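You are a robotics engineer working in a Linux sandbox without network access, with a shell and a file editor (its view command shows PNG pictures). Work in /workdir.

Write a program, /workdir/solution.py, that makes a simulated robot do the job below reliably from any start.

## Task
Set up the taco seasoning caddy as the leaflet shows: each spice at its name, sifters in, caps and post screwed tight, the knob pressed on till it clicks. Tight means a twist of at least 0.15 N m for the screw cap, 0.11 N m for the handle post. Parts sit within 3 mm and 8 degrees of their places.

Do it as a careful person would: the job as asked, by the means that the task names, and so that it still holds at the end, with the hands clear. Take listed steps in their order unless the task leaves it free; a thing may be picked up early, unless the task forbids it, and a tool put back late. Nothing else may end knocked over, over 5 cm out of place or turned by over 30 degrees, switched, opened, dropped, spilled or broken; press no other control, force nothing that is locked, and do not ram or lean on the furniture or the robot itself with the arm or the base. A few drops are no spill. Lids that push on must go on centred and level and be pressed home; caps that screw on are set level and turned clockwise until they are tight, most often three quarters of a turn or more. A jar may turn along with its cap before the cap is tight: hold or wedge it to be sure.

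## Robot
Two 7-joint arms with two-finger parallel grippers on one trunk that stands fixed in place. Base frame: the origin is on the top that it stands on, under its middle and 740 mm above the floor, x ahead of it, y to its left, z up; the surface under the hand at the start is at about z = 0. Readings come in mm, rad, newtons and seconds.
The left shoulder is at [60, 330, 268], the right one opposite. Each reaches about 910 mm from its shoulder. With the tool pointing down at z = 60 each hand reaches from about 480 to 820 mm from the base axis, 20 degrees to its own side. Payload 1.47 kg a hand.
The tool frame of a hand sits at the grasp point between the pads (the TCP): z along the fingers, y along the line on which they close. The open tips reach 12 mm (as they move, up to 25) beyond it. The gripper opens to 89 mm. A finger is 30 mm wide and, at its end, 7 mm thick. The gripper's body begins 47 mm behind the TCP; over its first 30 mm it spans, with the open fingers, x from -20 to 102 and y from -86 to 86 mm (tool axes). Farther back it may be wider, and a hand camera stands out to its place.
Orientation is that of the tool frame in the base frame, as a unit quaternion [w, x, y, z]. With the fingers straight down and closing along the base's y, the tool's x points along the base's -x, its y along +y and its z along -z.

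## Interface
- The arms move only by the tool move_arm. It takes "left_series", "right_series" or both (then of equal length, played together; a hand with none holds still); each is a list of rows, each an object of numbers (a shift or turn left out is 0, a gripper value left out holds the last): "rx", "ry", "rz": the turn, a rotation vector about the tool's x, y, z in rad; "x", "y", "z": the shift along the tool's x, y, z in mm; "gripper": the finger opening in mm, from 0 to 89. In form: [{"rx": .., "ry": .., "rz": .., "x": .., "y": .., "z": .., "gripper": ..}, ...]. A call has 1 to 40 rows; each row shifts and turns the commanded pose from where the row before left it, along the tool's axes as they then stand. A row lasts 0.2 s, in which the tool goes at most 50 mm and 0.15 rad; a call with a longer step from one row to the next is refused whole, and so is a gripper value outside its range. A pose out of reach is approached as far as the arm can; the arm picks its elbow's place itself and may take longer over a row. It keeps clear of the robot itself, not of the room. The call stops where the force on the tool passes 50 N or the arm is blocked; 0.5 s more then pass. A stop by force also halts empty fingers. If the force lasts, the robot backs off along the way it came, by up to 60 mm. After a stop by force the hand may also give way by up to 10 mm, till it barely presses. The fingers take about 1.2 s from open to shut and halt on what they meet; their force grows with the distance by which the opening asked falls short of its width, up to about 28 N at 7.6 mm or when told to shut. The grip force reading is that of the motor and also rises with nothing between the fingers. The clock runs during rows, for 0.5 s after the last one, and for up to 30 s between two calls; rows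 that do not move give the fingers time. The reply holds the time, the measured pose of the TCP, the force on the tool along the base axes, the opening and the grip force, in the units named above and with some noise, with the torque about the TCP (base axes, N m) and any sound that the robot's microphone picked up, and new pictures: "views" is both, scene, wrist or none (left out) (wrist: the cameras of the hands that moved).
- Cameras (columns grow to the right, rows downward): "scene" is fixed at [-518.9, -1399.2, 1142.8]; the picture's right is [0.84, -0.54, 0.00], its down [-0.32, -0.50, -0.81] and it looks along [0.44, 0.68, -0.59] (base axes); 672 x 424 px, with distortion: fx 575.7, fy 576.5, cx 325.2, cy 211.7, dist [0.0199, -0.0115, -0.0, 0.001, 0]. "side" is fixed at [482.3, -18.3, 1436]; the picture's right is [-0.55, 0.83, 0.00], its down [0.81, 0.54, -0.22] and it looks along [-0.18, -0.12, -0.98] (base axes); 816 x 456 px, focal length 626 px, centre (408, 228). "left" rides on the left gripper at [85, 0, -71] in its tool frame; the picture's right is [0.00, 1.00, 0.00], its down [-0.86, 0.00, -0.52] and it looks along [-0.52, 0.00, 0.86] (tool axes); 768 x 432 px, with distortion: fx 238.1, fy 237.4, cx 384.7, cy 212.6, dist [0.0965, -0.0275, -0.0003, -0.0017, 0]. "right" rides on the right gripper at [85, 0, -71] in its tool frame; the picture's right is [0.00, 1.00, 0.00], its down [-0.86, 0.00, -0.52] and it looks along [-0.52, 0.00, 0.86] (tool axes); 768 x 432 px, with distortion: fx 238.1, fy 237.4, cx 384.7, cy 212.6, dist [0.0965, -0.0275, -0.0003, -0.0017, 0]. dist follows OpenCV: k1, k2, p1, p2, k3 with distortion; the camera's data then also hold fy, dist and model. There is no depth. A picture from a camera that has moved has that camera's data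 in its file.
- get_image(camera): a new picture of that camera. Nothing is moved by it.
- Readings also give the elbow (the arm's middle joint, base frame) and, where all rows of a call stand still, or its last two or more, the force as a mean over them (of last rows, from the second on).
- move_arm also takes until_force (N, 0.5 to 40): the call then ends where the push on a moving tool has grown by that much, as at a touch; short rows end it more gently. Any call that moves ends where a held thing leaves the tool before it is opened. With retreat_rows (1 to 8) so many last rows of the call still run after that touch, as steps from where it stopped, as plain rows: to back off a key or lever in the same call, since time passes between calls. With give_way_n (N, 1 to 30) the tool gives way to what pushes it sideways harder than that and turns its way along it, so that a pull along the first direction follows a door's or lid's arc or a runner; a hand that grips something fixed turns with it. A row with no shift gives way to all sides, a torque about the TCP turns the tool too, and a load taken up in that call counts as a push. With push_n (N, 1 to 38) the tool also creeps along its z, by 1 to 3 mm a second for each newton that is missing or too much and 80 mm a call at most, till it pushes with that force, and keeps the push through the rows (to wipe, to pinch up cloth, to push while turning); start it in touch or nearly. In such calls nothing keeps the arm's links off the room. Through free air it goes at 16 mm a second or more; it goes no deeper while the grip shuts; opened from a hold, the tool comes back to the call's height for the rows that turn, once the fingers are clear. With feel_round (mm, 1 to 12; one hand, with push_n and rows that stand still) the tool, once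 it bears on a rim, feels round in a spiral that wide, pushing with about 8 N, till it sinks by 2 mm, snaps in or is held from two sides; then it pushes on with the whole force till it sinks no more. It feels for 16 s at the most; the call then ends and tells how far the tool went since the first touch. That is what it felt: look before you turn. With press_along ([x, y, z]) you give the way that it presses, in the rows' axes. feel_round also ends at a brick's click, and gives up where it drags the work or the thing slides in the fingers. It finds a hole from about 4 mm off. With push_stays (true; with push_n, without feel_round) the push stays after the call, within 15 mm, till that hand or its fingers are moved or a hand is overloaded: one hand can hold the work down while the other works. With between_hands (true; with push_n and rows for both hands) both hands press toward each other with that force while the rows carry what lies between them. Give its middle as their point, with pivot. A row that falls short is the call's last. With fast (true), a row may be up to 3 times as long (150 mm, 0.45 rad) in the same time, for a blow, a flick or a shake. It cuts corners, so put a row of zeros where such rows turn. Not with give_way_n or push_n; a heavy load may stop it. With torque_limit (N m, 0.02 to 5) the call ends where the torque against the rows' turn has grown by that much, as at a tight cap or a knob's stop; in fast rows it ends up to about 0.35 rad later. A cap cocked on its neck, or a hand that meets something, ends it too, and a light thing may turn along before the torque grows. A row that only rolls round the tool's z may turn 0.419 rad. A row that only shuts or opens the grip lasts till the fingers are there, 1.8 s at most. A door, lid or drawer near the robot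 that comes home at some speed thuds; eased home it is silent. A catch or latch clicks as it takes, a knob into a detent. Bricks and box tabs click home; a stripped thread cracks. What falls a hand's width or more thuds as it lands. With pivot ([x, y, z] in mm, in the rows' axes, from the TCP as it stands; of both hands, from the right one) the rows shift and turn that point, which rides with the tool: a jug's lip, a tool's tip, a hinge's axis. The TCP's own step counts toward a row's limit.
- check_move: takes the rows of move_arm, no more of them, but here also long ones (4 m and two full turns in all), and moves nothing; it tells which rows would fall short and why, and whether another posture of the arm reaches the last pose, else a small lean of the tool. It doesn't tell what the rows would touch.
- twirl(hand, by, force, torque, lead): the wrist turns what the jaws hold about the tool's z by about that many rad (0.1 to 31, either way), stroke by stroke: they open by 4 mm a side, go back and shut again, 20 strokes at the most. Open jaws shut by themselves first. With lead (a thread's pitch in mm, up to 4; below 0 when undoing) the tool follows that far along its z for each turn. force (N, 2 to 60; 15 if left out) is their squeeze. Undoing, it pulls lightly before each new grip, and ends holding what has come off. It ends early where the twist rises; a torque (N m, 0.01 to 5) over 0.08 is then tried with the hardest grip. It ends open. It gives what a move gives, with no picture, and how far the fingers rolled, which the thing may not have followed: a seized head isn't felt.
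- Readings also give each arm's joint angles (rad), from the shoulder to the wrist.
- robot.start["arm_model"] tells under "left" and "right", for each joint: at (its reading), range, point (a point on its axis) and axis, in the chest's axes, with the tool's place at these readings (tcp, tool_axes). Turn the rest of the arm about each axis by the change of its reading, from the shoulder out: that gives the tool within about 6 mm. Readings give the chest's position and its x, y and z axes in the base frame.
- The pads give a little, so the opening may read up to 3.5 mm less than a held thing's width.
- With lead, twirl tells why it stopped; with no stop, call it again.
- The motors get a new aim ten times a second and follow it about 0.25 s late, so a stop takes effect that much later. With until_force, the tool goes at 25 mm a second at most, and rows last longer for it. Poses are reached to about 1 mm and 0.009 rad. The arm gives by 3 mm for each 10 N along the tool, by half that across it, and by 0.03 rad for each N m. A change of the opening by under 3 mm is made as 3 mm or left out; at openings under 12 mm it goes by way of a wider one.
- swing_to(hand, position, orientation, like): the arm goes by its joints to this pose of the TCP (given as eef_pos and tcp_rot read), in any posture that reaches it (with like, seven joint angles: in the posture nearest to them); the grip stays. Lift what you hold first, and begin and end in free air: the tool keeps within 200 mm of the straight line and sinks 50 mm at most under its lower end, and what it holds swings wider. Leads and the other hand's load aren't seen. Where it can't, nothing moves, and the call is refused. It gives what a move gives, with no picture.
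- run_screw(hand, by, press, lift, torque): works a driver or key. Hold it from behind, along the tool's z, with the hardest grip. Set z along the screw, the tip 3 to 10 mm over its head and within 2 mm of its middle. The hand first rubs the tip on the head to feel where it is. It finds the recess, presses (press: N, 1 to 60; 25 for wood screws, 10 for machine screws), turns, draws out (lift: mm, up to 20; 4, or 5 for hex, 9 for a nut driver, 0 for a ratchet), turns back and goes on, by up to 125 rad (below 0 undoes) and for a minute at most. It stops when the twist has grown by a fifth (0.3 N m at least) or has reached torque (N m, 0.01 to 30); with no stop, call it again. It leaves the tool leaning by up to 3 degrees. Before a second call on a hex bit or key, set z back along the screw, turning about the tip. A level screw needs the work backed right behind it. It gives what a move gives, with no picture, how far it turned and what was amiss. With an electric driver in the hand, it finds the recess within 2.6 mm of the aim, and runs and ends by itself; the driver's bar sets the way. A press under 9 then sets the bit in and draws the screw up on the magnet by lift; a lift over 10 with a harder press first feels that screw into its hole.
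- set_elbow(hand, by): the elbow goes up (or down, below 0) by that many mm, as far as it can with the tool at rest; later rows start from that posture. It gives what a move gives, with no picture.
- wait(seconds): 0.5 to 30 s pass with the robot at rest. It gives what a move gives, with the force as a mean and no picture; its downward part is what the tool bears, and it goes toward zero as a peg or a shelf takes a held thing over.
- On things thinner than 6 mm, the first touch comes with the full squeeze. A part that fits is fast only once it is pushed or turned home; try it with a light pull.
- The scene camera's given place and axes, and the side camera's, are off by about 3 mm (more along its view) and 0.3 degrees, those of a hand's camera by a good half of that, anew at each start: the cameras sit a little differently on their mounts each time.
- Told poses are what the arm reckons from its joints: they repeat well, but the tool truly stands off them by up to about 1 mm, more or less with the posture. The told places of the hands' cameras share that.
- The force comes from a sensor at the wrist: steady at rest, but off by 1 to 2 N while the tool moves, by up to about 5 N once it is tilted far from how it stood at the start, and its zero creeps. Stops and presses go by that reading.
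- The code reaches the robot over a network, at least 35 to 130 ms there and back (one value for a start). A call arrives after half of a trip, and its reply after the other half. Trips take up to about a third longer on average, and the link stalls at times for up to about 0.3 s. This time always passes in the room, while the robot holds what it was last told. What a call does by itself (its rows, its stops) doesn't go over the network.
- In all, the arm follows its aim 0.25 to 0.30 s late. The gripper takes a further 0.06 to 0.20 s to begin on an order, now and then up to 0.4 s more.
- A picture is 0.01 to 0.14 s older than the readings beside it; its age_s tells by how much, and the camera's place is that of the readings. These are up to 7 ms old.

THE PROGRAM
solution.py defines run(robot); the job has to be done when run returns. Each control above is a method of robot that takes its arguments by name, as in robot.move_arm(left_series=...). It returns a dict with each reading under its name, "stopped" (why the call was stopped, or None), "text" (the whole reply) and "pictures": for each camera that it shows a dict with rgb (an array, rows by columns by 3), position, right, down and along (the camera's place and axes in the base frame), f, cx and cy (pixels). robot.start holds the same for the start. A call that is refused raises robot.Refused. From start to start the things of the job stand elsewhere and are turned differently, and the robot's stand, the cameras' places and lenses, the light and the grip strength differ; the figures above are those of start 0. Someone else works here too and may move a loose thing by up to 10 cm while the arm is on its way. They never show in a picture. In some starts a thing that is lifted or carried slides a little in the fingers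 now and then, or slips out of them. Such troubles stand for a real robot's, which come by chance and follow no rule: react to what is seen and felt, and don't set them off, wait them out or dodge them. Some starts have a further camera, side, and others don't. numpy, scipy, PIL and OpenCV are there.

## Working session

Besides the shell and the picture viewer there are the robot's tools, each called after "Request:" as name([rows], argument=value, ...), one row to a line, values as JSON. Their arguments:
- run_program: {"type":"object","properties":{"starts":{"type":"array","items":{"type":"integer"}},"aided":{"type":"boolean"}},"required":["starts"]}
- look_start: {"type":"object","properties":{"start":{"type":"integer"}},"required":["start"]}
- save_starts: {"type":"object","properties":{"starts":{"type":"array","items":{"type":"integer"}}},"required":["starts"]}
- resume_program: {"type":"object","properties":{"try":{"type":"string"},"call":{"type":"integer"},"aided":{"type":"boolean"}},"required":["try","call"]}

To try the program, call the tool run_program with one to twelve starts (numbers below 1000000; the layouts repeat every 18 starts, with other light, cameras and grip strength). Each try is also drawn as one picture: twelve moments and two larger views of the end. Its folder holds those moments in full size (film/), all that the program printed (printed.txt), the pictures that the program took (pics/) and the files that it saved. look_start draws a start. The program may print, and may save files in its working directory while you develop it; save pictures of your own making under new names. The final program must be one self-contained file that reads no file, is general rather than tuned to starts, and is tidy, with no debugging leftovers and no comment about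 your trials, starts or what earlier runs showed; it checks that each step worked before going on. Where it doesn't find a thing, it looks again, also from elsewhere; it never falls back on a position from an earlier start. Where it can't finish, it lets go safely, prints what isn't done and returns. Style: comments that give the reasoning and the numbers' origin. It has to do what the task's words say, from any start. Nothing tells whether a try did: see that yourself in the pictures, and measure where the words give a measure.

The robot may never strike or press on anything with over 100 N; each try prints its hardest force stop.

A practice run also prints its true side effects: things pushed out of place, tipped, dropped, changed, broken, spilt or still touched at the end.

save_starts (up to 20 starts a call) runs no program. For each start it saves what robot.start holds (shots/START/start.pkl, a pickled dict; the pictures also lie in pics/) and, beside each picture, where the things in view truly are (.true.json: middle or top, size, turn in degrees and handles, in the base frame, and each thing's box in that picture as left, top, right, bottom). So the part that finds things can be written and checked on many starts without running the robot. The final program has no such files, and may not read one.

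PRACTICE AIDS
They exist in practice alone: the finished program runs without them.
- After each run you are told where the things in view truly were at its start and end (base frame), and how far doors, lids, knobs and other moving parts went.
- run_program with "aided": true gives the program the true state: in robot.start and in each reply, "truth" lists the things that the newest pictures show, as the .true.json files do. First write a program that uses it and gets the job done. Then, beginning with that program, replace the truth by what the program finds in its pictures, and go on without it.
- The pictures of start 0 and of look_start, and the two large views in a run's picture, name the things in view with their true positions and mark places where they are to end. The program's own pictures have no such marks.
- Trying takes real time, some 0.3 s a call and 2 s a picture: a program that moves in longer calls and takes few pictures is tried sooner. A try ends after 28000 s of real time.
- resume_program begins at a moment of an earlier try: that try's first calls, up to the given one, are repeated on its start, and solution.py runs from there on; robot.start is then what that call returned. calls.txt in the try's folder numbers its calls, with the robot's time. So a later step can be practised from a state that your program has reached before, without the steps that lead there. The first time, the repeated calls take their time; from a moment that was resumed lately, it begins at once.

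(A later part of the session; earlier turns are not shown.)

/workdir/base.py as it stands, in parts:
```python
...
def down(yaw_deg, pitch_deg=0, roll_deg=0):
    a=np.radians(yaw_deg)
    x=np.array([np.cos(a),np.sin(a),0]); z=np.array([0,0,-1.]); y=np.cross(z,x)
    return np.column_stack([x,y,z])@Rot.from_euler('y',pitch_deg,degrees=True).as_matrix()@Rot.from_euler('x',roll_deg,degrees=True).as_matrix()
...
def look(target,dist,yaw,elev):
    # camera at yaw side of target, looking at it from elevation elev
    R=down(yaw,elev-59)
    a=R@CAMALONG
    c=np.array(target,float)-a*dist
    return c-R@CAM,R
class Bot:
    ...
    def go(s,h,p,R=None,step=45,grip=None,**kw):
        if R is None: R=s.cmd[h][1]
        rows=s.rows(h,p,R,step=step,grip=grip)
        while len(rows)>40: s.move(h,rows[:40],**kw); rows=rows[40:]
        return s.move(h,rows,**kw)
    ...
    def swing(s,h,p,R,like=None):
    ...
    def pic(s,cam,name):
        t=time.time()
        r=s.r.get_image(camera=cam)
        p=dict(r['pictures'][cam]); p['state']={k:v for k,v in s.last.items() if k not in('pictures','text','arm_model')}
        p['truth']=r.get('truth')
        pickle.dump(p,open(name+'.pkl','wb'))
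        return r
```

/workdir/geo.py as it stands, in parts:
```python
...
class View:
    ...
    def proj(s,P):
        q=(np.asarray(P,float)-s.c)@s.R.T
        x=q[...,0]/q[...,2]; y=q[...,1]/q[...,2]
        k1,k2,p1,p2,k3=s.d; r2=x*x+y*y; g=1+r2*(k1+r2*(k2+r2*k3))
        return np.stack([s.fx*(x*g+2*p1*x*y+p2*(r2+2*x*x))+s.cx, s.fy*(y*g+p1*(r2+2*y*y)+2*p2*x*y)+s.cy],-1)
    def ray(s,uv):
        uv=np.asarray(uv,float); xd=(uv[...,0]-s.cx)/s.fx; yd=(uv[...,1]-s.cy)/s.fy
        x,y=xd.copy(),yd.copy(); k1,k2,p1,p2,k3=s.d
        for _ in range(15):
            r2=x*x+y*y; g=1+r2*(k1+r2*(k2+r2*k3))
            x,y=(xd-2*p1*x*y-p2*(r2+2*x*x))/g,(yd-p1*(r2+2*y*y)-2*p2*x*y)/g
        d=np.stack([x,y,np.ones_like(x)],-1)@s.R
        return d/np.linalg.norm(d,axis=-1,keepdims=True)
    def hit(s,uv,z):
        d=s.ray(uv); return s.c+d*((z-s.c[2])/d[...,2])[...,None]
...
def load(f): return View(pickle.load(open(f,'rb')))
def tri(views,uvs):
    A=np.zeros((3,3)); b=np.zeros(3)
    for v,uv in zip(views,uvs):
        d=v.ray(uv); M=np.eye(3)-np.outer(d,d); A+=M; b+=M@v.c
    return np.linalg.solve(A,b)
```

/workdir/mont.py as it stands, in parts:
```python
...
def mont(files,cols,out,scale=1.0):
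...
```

```bash
cd /workdir; cat summ.txt | tail -n +151 | awk '{print}' | grep -E "start|shaker|post| [0-9]+ \[" | grep -E "start|\] -?[0-9.]+ [1-9][0-9]* \[|\[1[0-9][0-9]" ; ls start0/pics; cat lg.sh; cat mont.py pk.py
```

```text
=== start 9 ['scene', 'right', 'left', 'side'] L [419.7, 194.3, 318.0] R [368.6, -132.3, 317.5]
=== start 10 ['scene', 'right', 'left', 'side'] L [430.7, 374.3, 256.4] R [384.4, -73.2, 345.8]
   cumin shaker [175.0, 426.0, 41.0] [42.0, 42.0, 82.0] -47.0 0 [0.0, 82.0] 
   garlic shaker [206.0, 308.0, 45.0] [42.0, 42.0, 82.0] -76.0 14 [-1.0, 91.0] 
   screw cap [373.0, -293.0, 16.0] [43.0, 43.0, 23.0] -36.0 12 [-2.0, 34.0] 
=== start 11 ['scene', 'right', 'left', 'side'] L [461.8, 30.2, 336.9] R [485.7, -437.4, 329.8]
   paprika shaker [177.0, 60.0, 41.0] [42.0, 42.0, 82.0] 176.0 0 [0.0, 82.0] 
   sifter insert [174.0, -273.0, 7.0] [34.0, 34.0, 13.0] 157.0 0 [0.0, 13.0] 
   sifter insert [175.0, -355.0, 7.0] [34.0, 34.0, 13.0] -113.0 0 [0.0, 13.0] 
=== start 12 ['scene', 'right', 'left', 'side'] L [443.1, 133.1, 249.1] R [381.9, -260.7, 321.0]
   chilli shaker [494.0, 205.0, 46.0] [42.0, 42.0, 82.0] 45.0 14 [-1.0, 93.0] 
   cumin shaker [189.0, 279.0, 41.0] [42.0, 42.0, 82.0] 136.0 0 [0.0, 82.0] 
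   paprika shaker [190.0, 167.0, 41.0] [42.0, 42.0, 82.0] 90.0 0 [0.0, 82.0] 
   sifter insert [174.0, -248.0, 7.0] [34.0, 34.0, 13.0] 87.0 0 [0.0, 13.0] 
=== start 13 ['scene', 'right', 'left', 'side'] L [460.4, 50.0, 347.2] R [396.9, -370.2, 325.9]
   cumin shaker [181.0, 247.0, 41.0] [42.0, 42.0, 82.0] 159.0 0 [0.0, 82.0] 
   paprika shaker [175.0, 92.0, 41.0] [42.0, 42.0, 82.0] -77.0 0 [0.0, 82.0] 
   screw cap [356.0, -486.0, 17.0] [43.0, 43.0, 23.0] 124.0 17 [-2.0, 37.0] 
   sifter insert [174.0, -272.0, 7.0] [34.0, 34.0, 13.0] 69.0 0 [0.0, 13.0] 
   sifter insert [176.0, -334.0, 7.0] [34.0, 34.0, 13.0] -85.0 0 [0.0, 13.0] 
=== start 14 ['scene', 'right', 'left', 'side'] L [380.4, 96.5, 338.5] R [422.0, -304.4, 284.2]
   paprika shaker [178.0, 119.0, 48.0] [42.0, 42.0, 82.0] 16.0 0 [7.0, 89.0] 
   sifter insert [160.0, -252.0, 12.0] [34.0, 34.0, 13.0] 28.0 28 [-5.0, 28.0] 
=== start 15 ['scene', 'right', 'left', 'side'] L [350.0, 496.3, 325.4] R [489.7, 29.3, 303.8]
   garlic shaker [164.0, 488.0, 41.0] [42.0, 42.0, 82.0] -33.0 0 [0.0, 82.0] 
   sifter insert [172.0, -36.0, 7.0] [34.0, 34.0, 13.0] -61.0 0 [0.0, 13.0] 
=== start 16 ['scene', 'right', 'left', 'side'] L [369.2, 131.3, 322.5] R [424.8, -184.7, 309.3]
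   paprika shaker [171.0, 187.0, 41.0] [42.0, 42.0, 82.0] -88.0 0 [0.0, 82.0] 
   screw cap [492.0, -272.0, 17.0] [43.0, 43.0, 23.0] -166.0 16 [-1.0, 35.0] 
   sifter insert [174.0, -221.0, 7.0] [34.0, 34.0, 13.0] 153.0 0 [0.0, 13.0] 
=== start 17 ['scene', 'right', 'left', 'side'] L [370.0, 128.0, 320.0] R [435.5, -156.8, 252.2]
   cumin shaker [200.0, 336.0, 45.0] [42.0, 42.0, 82.0] 9.0 13 [-1.0, 90.0] 
   garlic shaker [177.0, 148.0, 41.0] [42.0, 42.0, 82.0] 46.0 0 [0.0, 82.0] 
   sifter insert [177.0, -172.0, 7.0] [34.0, 34.0, 13.0] -90.0 0 [0.0, 13.0] 
000_left.json
000_left.png
000_right.json
000_right.png
000_scene.json
000_scene.png
000_side.json
000_side.png
grep -v "^\[{" $1/printed.txt | sed 's/^\[[0-9.]*s\] //; s/stopped in row/STOP/; s/the force on the tool changed by as much as was asked; the commanded pose now lies on the row.s line, as far along as the tool got/touch/' | cut -c1-${3:-260} | sed -n "${2:-p}"
import sys,cv2,numpy as np
def mont(files,cols,out,scale=1.0):
    ims=[cv2.imread(f) if isinstance(f,str) else f for f in files]
    h=max(i.shape[0] for i in ims); w=max(i.shape[1] for i in ims)
    rows=(len(ims)+cols-1)//cols
    M=np.zeros((rows*h,cols*w,3),np.uint8)
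    for k,i in enumerate(ims):
        M[k//cols*h:k//cols*h+i.shape[0],k%cols*w:k%cols*w+i.shape[1]]=i
    if scale!=1: M=cv2.resize(M,None,fx=scale,fy=scale,interpolation=cv2.INTER_AREA if scale<1 else cv2.INTER_CUBIC)
    cv2.imwrite(out,M)
if __name__=='__main__':
    mont(sys.argv[4:],int(sys.argv[2]),sys.argv[1],float(sys.argv[3]))
import sys,pickle,cv2,numpy as np
from mont import mont
# usage: pk.py out cols scale file[:x0,y0,x1,y1] ...
ims=[]
for a in sys.argv[4:]:
    f,*c=a.split(':')
    im=cv2.imread(f) if f.endswith('png') else pickle.load(open(f,'rb'))['rgb'][:,:,::-1]
    if c:
        x0,y0,x1,y1=map(int,c[0].split(',')); im=im[y0:y1,x0:x1]
    ims.append(im)
mont(ims,int(sys.argv[2]),sys.argv[1],float(sys.argv[3]))
```

View /workdir/start0/pics/000_scene.png

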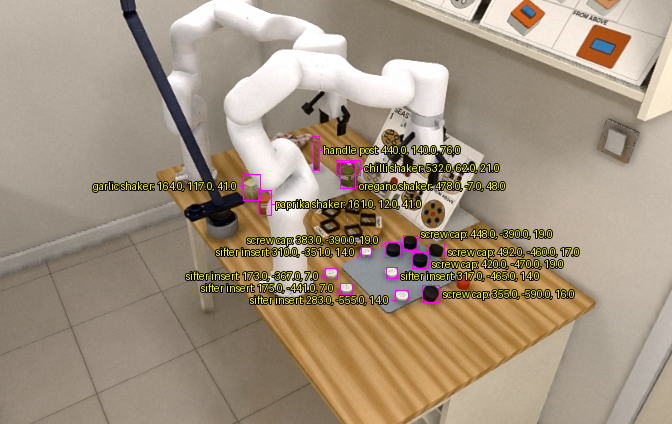

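View /workdir/start0/pics/000_side.png

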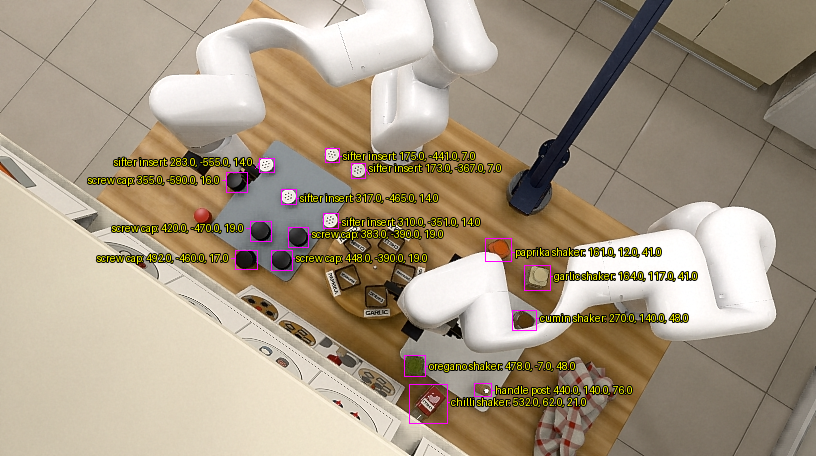

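```bash
cd /workdir; python3 -c "
import pickle,json
s=pickle.load(open('shots/6/start.pkl','rb'))
print([k for k in s])
import pprint
for h in ('left','right'):
    m=s['arm_model'][h]
    for k,v in m.items():
        if isinstance(v,list) and isinstance(v[0],dict):
            for j in v: print(j)
        else: print(k,v)
print({k:v for k,v in s['arm_model'].items() if k not in('left','right')})
print(s['text'])
for i in range(18):
    s=pickle.load(open(f'shots/{i}/start.pkl','rb'))
    print(i,s['chest position'],s['chest axes'][0],s['left_joint angles'],s['right_joint angles'])
"; ls runs; cat runs/009_start6/calls.txt | tail -45 | cut -c1-200
```

```text
['stopped', 'text', 't', 'left_eef_pos', 'left_tcp_rot', 'left_wrist_force', 'left_torque', 'left_gripper_width', 'left_gripper_force', 'left_joint angles', 'left_elbow', 'right_eef_pos', 'right_tcp_rot', 'right_wrist_force', 'right_torque', 'right_gripper_width', 'right_gripper_force', 'right_joint angles', 'right_elbow', 'chest position', 'chest axes', 'pictures', 'arm_model']
at [1.31877, -0.42761, -0.80861, 2.21447, -0.32149, 1.24896, -2.48099]
range [[-3.05433, 3.05433], [-2.02458, 2.05949], [-3.05433, 3.05433], [-0.05236, 3.15905], [-3.05433, 3.05433], [-1.65806, 3.10669], [-3.05433, 3.05433]]
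point [[60.0, 330.0, 0.0], [60.0, 330.0, 0.0], [29.7, 447.7, 266.6], [74.7, 425.2, 281.7], [364.2, 230.3, 242.8], [364.2, 230.3, 242.8], [424.1, 183.6, 145.8]]
axis [[0.0, 0.0, -1.0], [0.9684, 0.2493, 0.0], [0.1034, -0.4017, -0.9099], [0.5046, 0.8095, -0.3], [-0.7477, 0.5835, 0.317], [0.6152, 0.7884, -0.0003], [0.0008, -0.0003, 1.0]]
slides [False, False, False, False, False, False, False]
tcp [423.9, 183.6, -4.0]
tool_axes [[-1.0, 0.002, 0.0008], [0.002, 1.0, 0.0003], [-0.0008, 0.0003, -1.0]]
at [0.91857, -0.16581, -0.40806, 2.04675, -0.06894, 1.24896, -2.60368]
range [[-3.05433, 3.05433], [-2.02458, 2.05949], [-3.05433, 3.05433], [-0.05236, 3.15905], [-3.05433, 3.05433], [-1.65806, 3.10669], [-3.05433, 3.05433]]
point [[60.0, -330.0, 0.0], [60.0, -330.0, 0.0], [30.6, -368.4, 289.0], [76.0, -343.3, 297.0], [378.9, -169.1, 261.7], [378.9, -169.1, 261.7], [444.1, -130.2, 164.6]]
axis [[0.0, 0.0, 1.0], [-0.7947, 0.607, 0.0], [-0.1002, -0.1312, 0.9863], [-0.492, 0.8681, 0.0655], [0.8146, 0.4856, -0.3171], [-0.512, 0.859, 0.0001], [-0.0008, -0.0003, -1.0]]
slides [False, False, False, False, False, False, False]
tcp [444.0, -130.2, 14.8]
tool_axes [[-1.0, 0.0005, 0.0008], [0.0004, 1.0, -0.0003], [-0.0008, -0.0003, -1.0]]
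{}
t: 0.0
left_eef_pos: [424.0, 183.6, 264.1]
left_tcp_rot: [0.0, 0.001, 1.0, 0.0]
left_wrist_force: [0.0, 0.0, 0.0]
left_torque: [0.0, 0.0, 0.0]
left_gripper_width: 88.8
left_gripper_force: 0.1
left_joint angles: [1.319, -0.428, -0.808, 2.215, -0.321, 1.25, -2.48]
left_elbow: [74.9, 425.0, 550.1]
right_eef_pos: [444.0, -130.1, 282.8]
right_tcp_rot: [0.0, 0.0, 1.0, 0.0]
right_wrist_force: [0.0, 0.0, 0.0]
right_torque: [0.0, 0.0, 0.0]
right_gripper_width: 88.8
right_gripper_force: 0.0
right_joint angles: [0.918, -0.166, -0.408, 2.047, -0.07, 1.25, -2.604]
right_elbow: [76.0, -343.1, 564.9]
chest position: [0.1, -0.1, 268.0]
chest axes: [[1.0, 0.0, 0.0], [0.0, 1.0, 0.0], [0.0, 0.0, 1.0]]
0 [-0.0, -0.1, 267.9] [1.0, 0.0004, 0.0] [0.756, 0.066, 0.096, 1.805, -0.007, 1.271, -2.288] [-0.99, -0.51, 0.375, 2.122, 0.18, 1.503, 2.47]
1 [-0.0, 0.2, 268.1] [1.0, 0.0, 0.0] [1.058, -0.538, -0.414, 2.189, -0.208, 1.456, -2.421] [-0.695, 0.707, 1.021, 1.408, -0.602, 1.358, -2.8]
2 [-0.0, 0.0, 268.1] [1.0, 0.0004, 0.0] [0.695, -0.239, -0.241, 2.091, -0.059, 1.283, -2.665] [1.374, -0.597, -0.841, 2.239, -0.447, 1.349, -2.412]
3 [-0.1, -0.1, 268.0] [1.0, 0.0, 0.0] [0.681, -0.283, -0.044, 2.122, -0.012, 1.302, -2.499] [-1.257, 0.833, 1.799, 1.731, -0.806, 1.628, -2.557]
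4 [-0.0, 0.1, 268.1] [1.0, 0.0, 0.0] [-0.974, -0.654, 0.71, 2.337, 0.419, 1.351, 2.67] [0.656, -0.199, 0.024, 2.012, 0.005, 1.328, -2.463]
5 [-0.0, 0.1, 267.9] [1.0, 0.0004, 0.0] [0.77, -0.311, -0.131, 2.051, -0.04, 1.398, -2.489] [1.244, -0.848, -0.717, 2.278, -0.518, 1.571, -2.421]
6 [0.1, -0.1, 268.0] [1.0, 0.0, 0.0] [1.319, -0.428, -0.808, 2.215, -0.321, 1.25, -2.48] [0.918, -0.166, -0.408, 2.047, -0.07, 1.25, -2.604]
7 [0.0, 0.1, 267.9] [1.0, 0.0004, 0.0] [1.4, -0.838, -0.738, 2.122, -0.531, 1.688, -2.36] [0.545, -0.091, -0.019, 1.979, -0.002, 1.253, -2.616]
8 [0.1, 0.2, 268.1] [1.0, 0.0, 0.0] [0.492, 0.176, 0.236, 1.508, -0.04, 1.463, -2.414] [-1.215, -0.244, 0.129, 2.241, 0.035, 1.143, 2.037]
9 [-0.0, -0.0, 268.0] [1.0, 0.0004, 0.0] [0.672, -0.333, -0.262, 2.107, -0.087, 1.358, -2.702] [1.098, -0.426, -0.428, 2.157, -0.176, 1.381, -2.403]
10 [0.2, 0.1, 268.0] [1.0, 0.0004, 0.0] [-0.798, -0.421, 0.592, 2.295, 0.246, 1.211, 2.806] [0.714, -0.218, -0.038, 1.934, -0.007, 1.426, -2.464]
11 [0.1, -0.1, 268.1] [1.0, 0.0004, 0.0] [0.483, 0.08, 0.166, 1.637, -0.012, 1.426, -2.489] [-1.045, -0.188, 0.723, 1.895, 0.127, 1.389, 2.787]
12 [0.2, -0.3, 268.0] [1.0, 0.0004, 0.0] [0.7, -0.145, -0.213, 2.135, -0.033, 1.148, -2.639] [1.271, -0.771, -0.726, 2.22, -0.482, 1.552, -2.429]
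13 [0.1, -0.2, 267.9] [1.0, 0.0, 0.0] [0.517, 0.037, 0.098, 1.658, -0.003, 1.449, -2.527] [-1.007, -0.639, 0.646, 2.194, 0.368, 1.491, 2.646]
14 [0.0, -0.1, 268.0] [1.0, 0.0004, 0.0] [0.747, -0.279, -0.099, 2.011, -0.028, 1.408, -2.484] [1.138, -0.644, -0.833, 2.238, -0.468, 1.395, -2.637]
15 [-0.2, -0.1, 268.0] [1.0, 0.0, 0.0] [-0.723, -0.499, 0.155, 2.225, 0.075, 1.412, 2.545] [0.501, 0.295, 0.237, 1.459, -0.07, 1.396, -2.4]
16 [-0.2, 0.1, 268.1] [1.0, 0.0004, 0.0] [1.066, -0.417, -0.401, 2.14, -0.162, 1.391, -2.414] [1.445, -0.497, -0.855, 2.091, -0.377, 1.405, -2.421]
17 [-0.0, 0.0, 268.0] [1.0, 0.0004, 0.0] [1.066, -0.408, -0.4, 2.142, -0.157, 1.381, -2.416] [1.456, -0.353, -0.915, 2.178, -0.298, 1.199, -2.461]
002_start6
003_start6
004_start6
005_start6
006_start6
007_start6
008_start6
009_start6
96 148.7 s swing_to
97 150.2 s move_arm
98 151.4 s move_arm
99 152.8 s move_arm
100 154.3 s move_arm
101 157.7 s move_arm
102 160.7 s move_arm
103 162.7 s move_arm
104 162.8 s get_image
105 165.2 s move_arm
106 166.9 s move_arm
107 168.5 s move_arm
108 169.9 s move_arm
109 171.4 s move_arm
110 172.8 s move_arm
111 174.2 s move_arm
112 175.7 s move_arm
113 177.1 s move_arm
114 177.2 s get_image
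115 243.1 s twirl
116 243.1 s get_image
117 245.2 s move_arm
118 245.2 s get_image
119 247.9 s move_arm
120 249.5 s move_arm
121 250.6 s move_arm
122 252.2 s move_arm
123 253.8 s move_arm
124 253.9 s get_image
125 257.0 s move_arm
126 257.9 s move_arm
127 258.0 s get_image
128 262.5 s move_arm
129 262.6 s get_image
130 264.2 s move_arm
131 265.8 s move_arm
132 267.5 s move_arm
133 269.1 s move_arm
134 270.7 s move_arm
135 270.8 s get_image
136 271.9 s move_arm
137 273.7 s move_arm
138 274.9 s move_arm
139 275.0 s get_image
140 275.1 s get_image
```

```bash
cd /workdir; mkdir -p src; cat > kin.py <<'EOF'
import numpy as np
from scipy.spatial.transform import Rotation as Rot
def rotv(v):
    v=np.asarray(v,float); a=np.linalg.norm(v)
    if a<1e-12: return np.eye(3)
    x,y,z=v/a; K=np.array([[0,-z,y],[z,0,-x],[-y,x,0]])
    return np.eye(3)+np.sin(a)*K+(1-np.cos(a))*K@K
class Kin:
    def __init__(s,start,h):
        m=start['arm_model'][h]; c=np.array(start['chest position']); A=np.array(start['chest axes']).T
        s.q0=np.array(m['at']); s.lim=np.array(m['range'])
        s.pt=np.array(m['point'])@A.T+c; s.ax=np.array(m['axis'])@A.T; s.ax/=np.linalg.norm(s.ax,axis=1,keepdims=True)
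        s.p0=A@np.array(m['tcp'])+c; s.R0=A@np.array(m['tool_axes']).T
        s.base=s.pt[0,:2]; s.sg=np.sign(s.ax[0,2])
    def fk(s,q):
        R=np.eye(3); t=np.zeros(3); P=[];W=[]
        for i in range(7):
            P.append(R@s.pt[i]+t); W.append(R@s.ax[i])
            Q=rotv(s.ax[i]*(q[i]-s.q0[i])); t=R@(s.pt[i]-Q@s.pt[i])+t; R=R@Q
        return R@s.p0+t,R@s.R0,np.array(P),np.array(W)
    def ik(s,p,R,q=None,free=(0,1,3,4,5,6)):
        if q is None:
            d=(np.asarray(p)-200*R[:,2])[:2]-s.base; az=np.arctan2(d[1],d[0])
            yaw=np.arctan2(R[1,0]+R[0,1],R[0,0]-R[1,1])
            q=np.array([az*s.sg,-0.1,0,2,0,1.2,s.sg*((az-yaw+np.pi)%(2*np.pi)-np.pi)])
        q=np.array(q,float); free=list(free)
        for it in range(40):
            a,B,P,W=s.fk(q); e=np.r_[(p-a)/300,Rot.from_matrix(R@B.T).as_rotvec()]
            if np.abs(e).max()<3e-4: return q
            J=np.r_[np.cross(W,a-P).T/300,W.T][:,free]
            d=J.T@np.linalg.solve(J@J.T+1e-4*np.eye(6),e); q[free]+=d*min(1,0.5/np.abs(d).max())
        return None
EOF
python3 -c "
from kin import *
from base import down
import pickle
s=pickle.load(open('shots/6/start.pkl','rb'))
for h,sg in(('left',1),('right',-1)):
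    k=Kin(s,h)
    for p,y,pt in (([344,0,130],180,0),([344,0,130],0,0),([400,330*sg,300],0,0),([400,330*sg,300],90,0),([400,330*sg,300],180+20,31),([178,339*sg,60],0,-20),([178,339*sg,60],0,20),([260,330*sg,30],170,0)):
        q=k.ik(np.array(p,float),down(y,pt)); print(h,p,y,pt,None if q is None else q.round(2), None if q is None else k.fk(q)[2][[3,4,6]].round().tolist())
"
python3 mont.py tmp/m.png 3 0.75 shots/{0,1,3,7,8,15}/pics/000_scene.png 2>/dev/null || ls shots/0/pics
```

```text
left [344, 0, 130] 180 0 [ 0.86  0.02  0.    2.32  0.    0.8  -2.28] [[99.0, 285.0, 560.0], [294.0, 58.0, 377.0], [344.0, 0.0, 280.0]]
left [344, 0, 130] 0 0 [0.86 0.02 0.   2.32 0.   0.8  0.86] [[99.0, 285.0, 560.0], [294.0, 58.0, 377.0], [344.0, -0.0, 280.0]]
left [400, 330, 300] 0 0 [-0.   -0.47  0.    2.28  0.    1.33 -0.  ] [[-27.0, 330.0, 553.0], [324.0, 330.0, 547.0], [400.0, 330.0, 450.0]]
left [400, 330, 300] 90 0 [-0.   -0.47  0.    2.28  0.    1.33  1.57] [[-27.0, 330.0, 553.0], [324.0, 330.0, 547.0], [400.0, 330.0, 450.0]]
left [400, 330, 300] 200 31 [-0.1  -0.03  0.    1.86  0.13  1.84 -2.89] [[105.0, 334.0, 562.0], [454.0, 369.0, 549.0], [473.0, 356.0, 428.0]]
left [178, 339, 60] 0 -20 [-0.05 -0.72  0.    3.14 -0.02  1.07 -0.04] [[-94.0, 322.0, 523.0], [191.0, 336.0, 318.0], [229.0, 339.0, 201.0]]
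left [178, 339, 60] 0 20 None None
left [260, 330, 30] 170 0 [-0.   -0.51  0.    3.19  0.    0.46  2.97] [[-37.0, 330.0, 549.0], [184.0, 330.0, 277.0], [260.0, 330.0, 180.0]]
right [344, 0, 130] 180 0 [ 0.86  0.02  0.    2.32 -0.    0.8  -2.28] [[99.0, -285.0, 560.0], [294.0, -58.0, 377.0], [344.0, -0.0, 280.0]]
right [344, 0, 130] 0 0 [ 0.86  0.02  0.    2.32 -0.    0.8   0.86] [[99.0, -285.0, 560.0], [294.0, -58.0, 377.0], [344.0, 0.0, 280.0]]
right [400, -330, 300] 0 0 [ 0.   -0.47  0.    2.28  0.    1.33  0.  ] [[-27.0, -330.0, 553.0], [324.0, -330.0, 547.0], [400.0, -330.0, 450.0]]
right [400, -330, 300] 90 0 [ 0.   -0.47  0.    2.28  0.    1.33 -1.57] [[-27.0, -330.0, 553.0], [324.0, -330.0, 547.0], [400.0, -330.0, 450.0]]
right [400, -330, 300] 200 31 [ 0.1  -0.03  0.    1.86 -0.13  1.84  2.89] [[104.0, -326.0, 562.0], [454.0, -291.0, 550.0], [472.0, -304.0, 428.0]]
right [178, -339, 60] 0 -20 [-0.05 -0.72  0.    3.14 -0.02  1.07 -0.04] [[-94.0, -323.0, 523.0], [191.0, -336.0, 318.0], [229.0, -339.0, 201.0]]
right [178, -339, 60] 0 20 None None
right [260, -330, 30] 170 0 [ 0.   -0.51  0.    3.19  0.    0.46 -2.97] [[-38.0, -330.0, 549.0], [184.0, -330.0, 277.0], [260.0, -330.0, 180.0]]
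```

View /workdir/tmp/m.png

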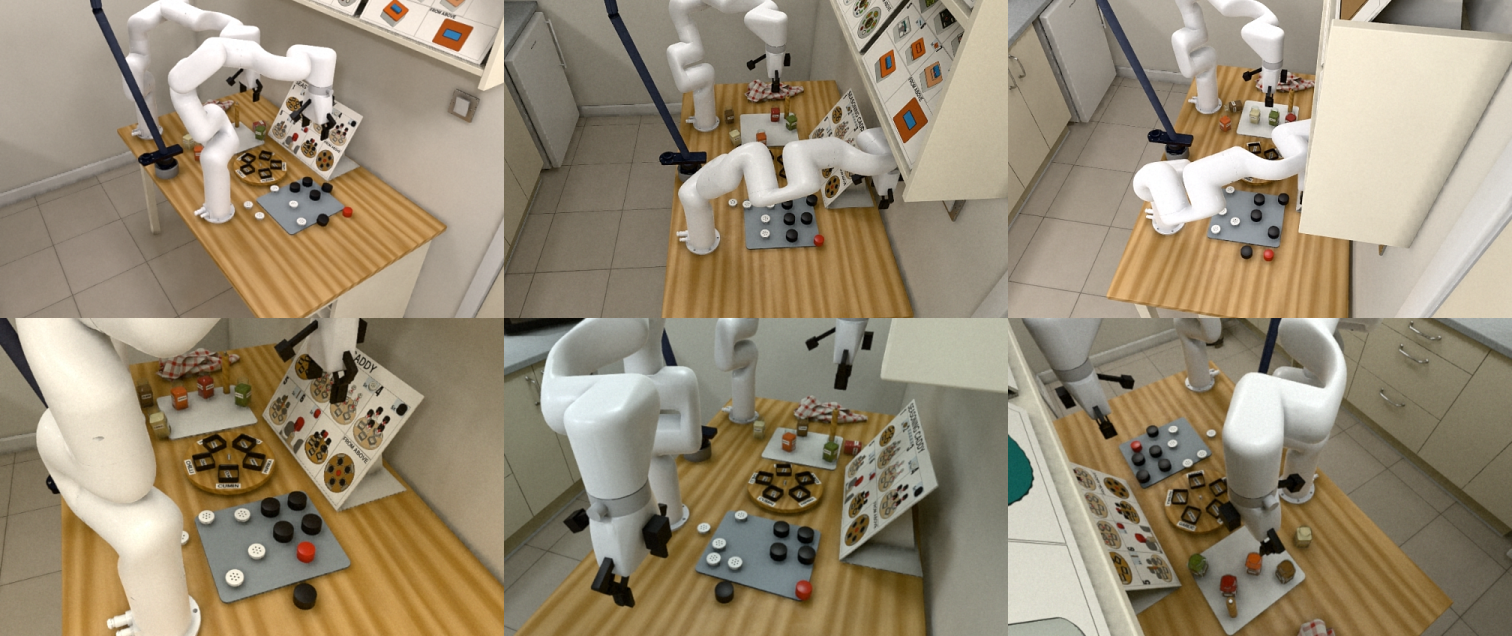

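```bash
cd /workdir; cat > tmp/grid.py <<'EOF'
import sys; sys.path.insert(0,'/workdir')
from geo import *; from mont import mont
def ov(v,segs,sc=1.5):
    im=cv2.resize(v.rgb[:,:,::-1],None,fx=sc,fy=sc,interpolation=cv2.INTER_CUBIC)
    for a,b,c in segs:
        P=np.linspace(a,b,60); ok=((P-v.c)@v.R[2])>50; uv=(v.proj(P[ok])+.5)*sc
        uv=uv[(np.abs(uv)<3000).all(1)]
        if len(uv)>1: cv2.polylines(im,[uv.astype(np.int32)],False,c,1,cv2.LINE_AA)
    return im
if __name__=='__main__':
    ims=[]
    for i in (1,6):
        s=pickle.load(open(f'shots/{i}/start.pkl','rb'))
        for c in ('scene','side'):
            v=View(s['pictures'][c]); print(i,c,v.c)
            ims.append(ov(v,[([x,-700,0],[x,700,0],(255,0,0)) for x in (500,600,700)]+[([0,y,0],[700,y,0],(0,255,0)) for y in (-200,0,200)],1.2))
    mont(ims,2,'tmp/m.png')
EOF
python3 tmp/grid.py
```

```text
1 scene [  187.8 -1248.4  1317.5]
1 side [  77.8  -77.2 1083.5]
6 scene [  116.7 -1145.6   838.5]
6 side [   5.7  -15.4 1107.4]
```

View /workdir/tmp/m.png

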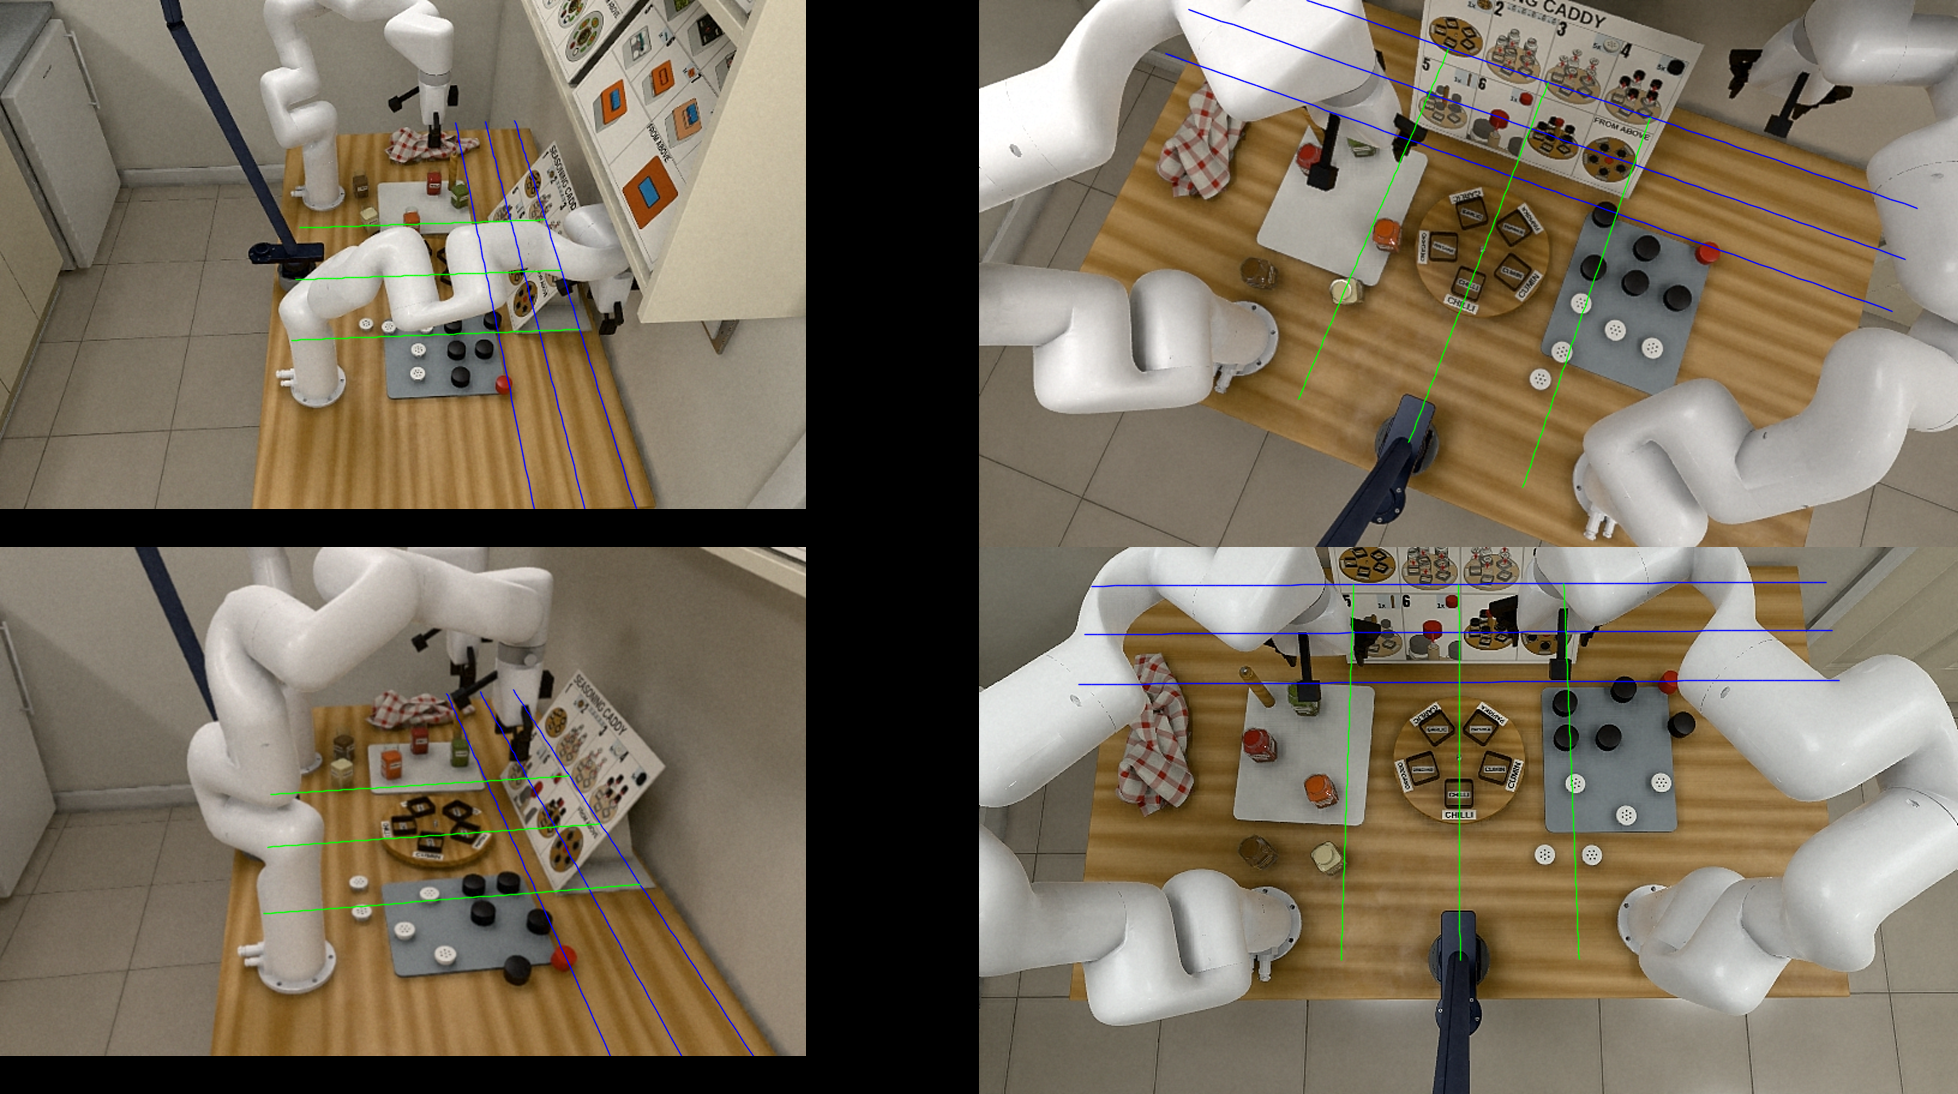

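```bash
cd /workdir; cat > tmp/t1.py <<'EOF'
import sys; sys.path.insert(0,'/workdir')
from geo import *
L=lambda i,c: View(pickle.load(open(f'shots/{i}/start.pkl','rb'))['pictures'][c])
def aty(v,uv,y):
    d=v.ray(np.array(uv,float)); return (v.c+d*(y-v.c[1])/d[1]).round()
v=L(6,'scene'); print(v.hit(np.array([464,286.]),5), aty(v,[553,182.5],-208),aty(v,[482.5,103.3],208))
s1=L(1,'side'); print(tri([v,s1],[np.array([553,182.5]),np.array([(1703-979)/1.2,45/1.2])]))
# cupboard lower front edge: lines in x-z
def line(v,uv):
    d=v.ray(np.array(uv,float)); n=np.array([d[2],-d[0]]); n/=np.linalg.norm(n); return n,n@v.c[[0,2]]
ls=[line(L(0,'side'),[230,352]),line(L(1,'scene'),[640/1.2,318/1.2]),line(L(0,'scene'),[640,118]),line(L(6,'scene'),[803/1.2,(590-547)/1.2])]
A=np.array([l[0] for l in ls]);b=np.array([l[1] for l in ls]); x=np.linalg.lstsq(A,b,rcond=None)[0]; print(x,A@x-b)
EOF
python3 tmp/t1.py
```

```text
[ 537.36109556 -205.3583419     5.        ] [ 684. -208.  261.] [688. 208. 259.]
[ 683.8299688  -209.24733016  261.7149463 ]
[570.32883791 625.37451537] [ 21.61667379 -27.17439597 -14.9842705   24.72647649]
```

```bash
cd /workdir; cat > tmp/t2.py <<'EOF'
import sys; sys.path.insert(0,'/workdir'); sys.path.insert(0,'/workdir/tmp')
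from grid import *
ims=[]
for i,c in ((0,'scene'),(1,'scene'),(3,'scene'),(8,'scene'),(15,'scene'),(6,'scene')):
    s=pickle.load(open(f'shots/{i}/start.pkl','rb')); v=View(s['pictures'][c])
    ims.append(ov(v,[([570,-700,625],[570,700,625],(255,0,0)),([570,-700,560],[570,700,560],(0,0,255)),([500,-700,625],[500,700,625],(0,200,0))],1.0))
mont(ims,3,'tmp/m.png')
EOF
python3 tmp/t2.py
```

```text
(no output)
```

View /workdir/tmp/m.png

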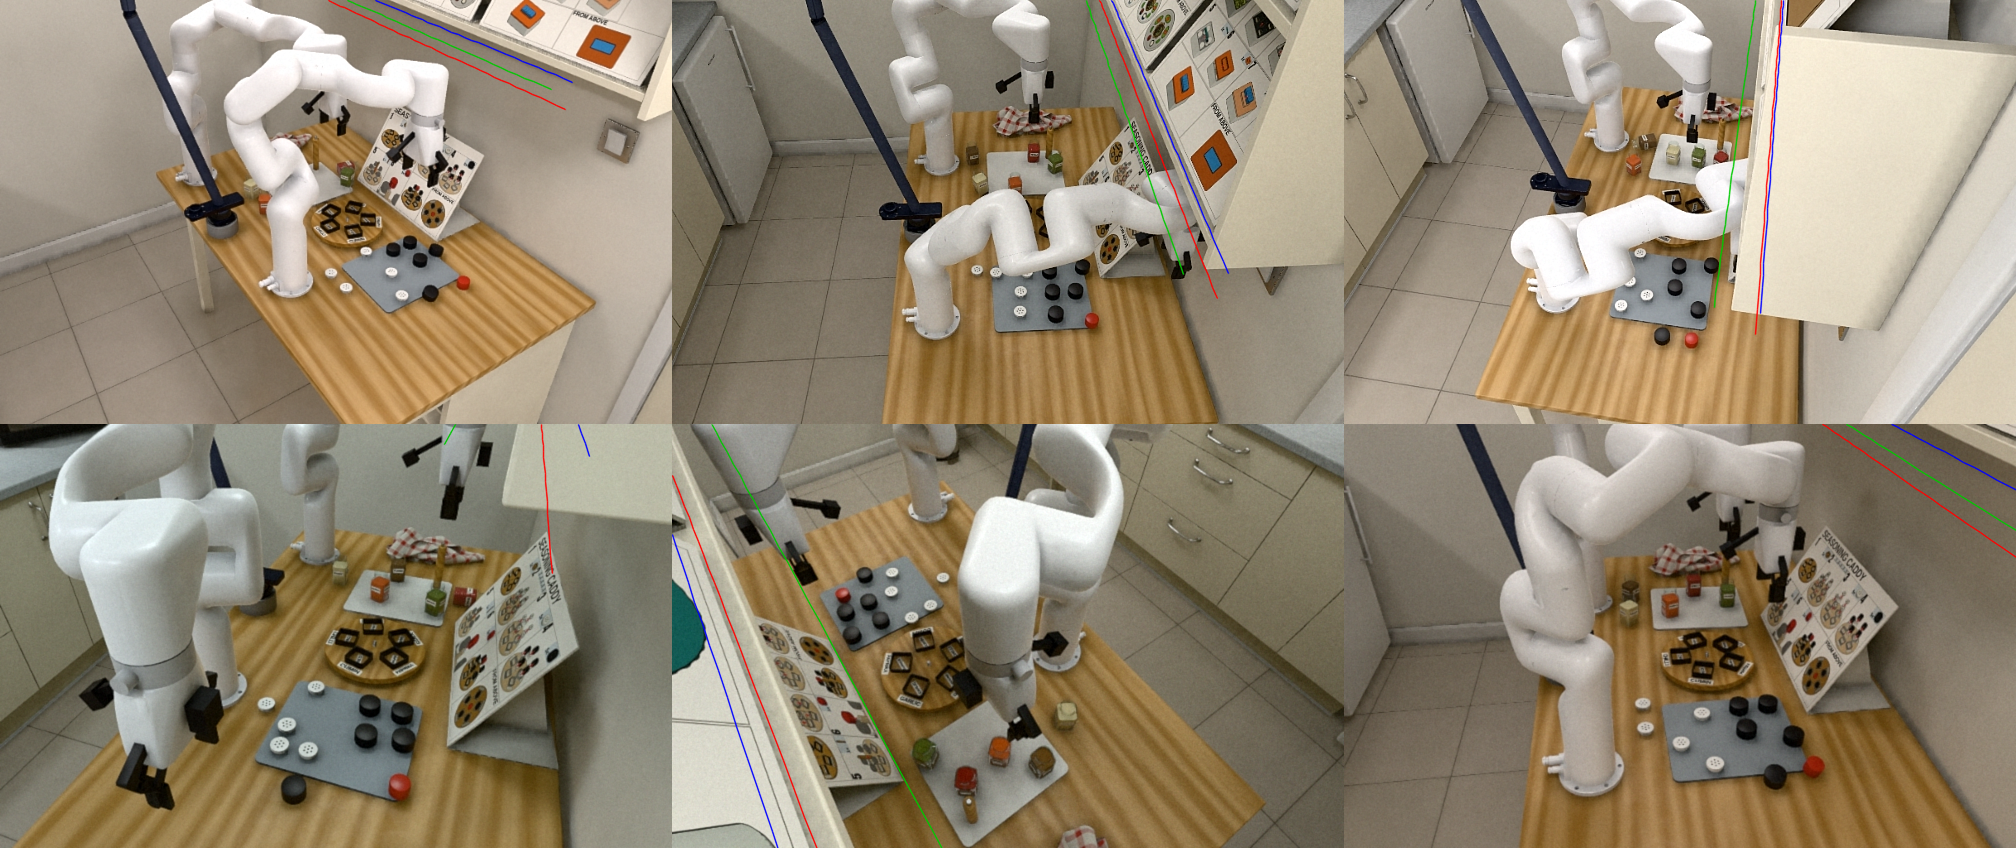

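```bash
cd /workdir
cat > exp.py <<'EOF'
def run(robot):
    print('wall',time.time())
    b=Bot(robot); K={h:Kin(robot.start,h) for h in('left','right')}
    for h,sg in(('left',1),('right',-1)):
        b.go(h,[340,sg*400,280])
    def to(h,p,R):
        q=K[h].ik(p,R); print(np.round(q,2)); return b.swing(h,p,R,like=q)
    for h,sg in(('left',1),('right',-1)):
        k=0
        for y in (560,420,280,140,0):
            p,R=look([340,sg*y,0],310,-90*sg,90)
            if k==0: to(h,p,R)
            else: b.go(h,p,R); print(b.last[h+'_joint angles'],K[h].ik(p,R).round(2))
            b.pic(h,f'{h}_A{k}'); k+=1
        k=0
        for y in (30,230,430):
            R=down(-sg*150 if y<300 else -sg*130); p=np.array([330,sg*y,240])
            b.go(h,p,R); print(b.last[h+'_joint angles'],K[h].ik(p,R).round(2))
            b.pic(h,f'{h}_B{k}'); k+=1
        k=0
        for y in (480,280,80):
            R=down(0); p=np.array([400,sg*y,230])
            b.go(h,p,R); print(b.last[h+'_joint angles'],K[h].ik(p,R).round(2))
            b.pic(h,f'{h}_C{k}'); k+=1
        b.go(h,[300,sg*560,280],down(sg*30))
    print('wall',time.time())
EOF
cat kin.py base.py exp.py > solution.py
```

```text
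(no output)
```

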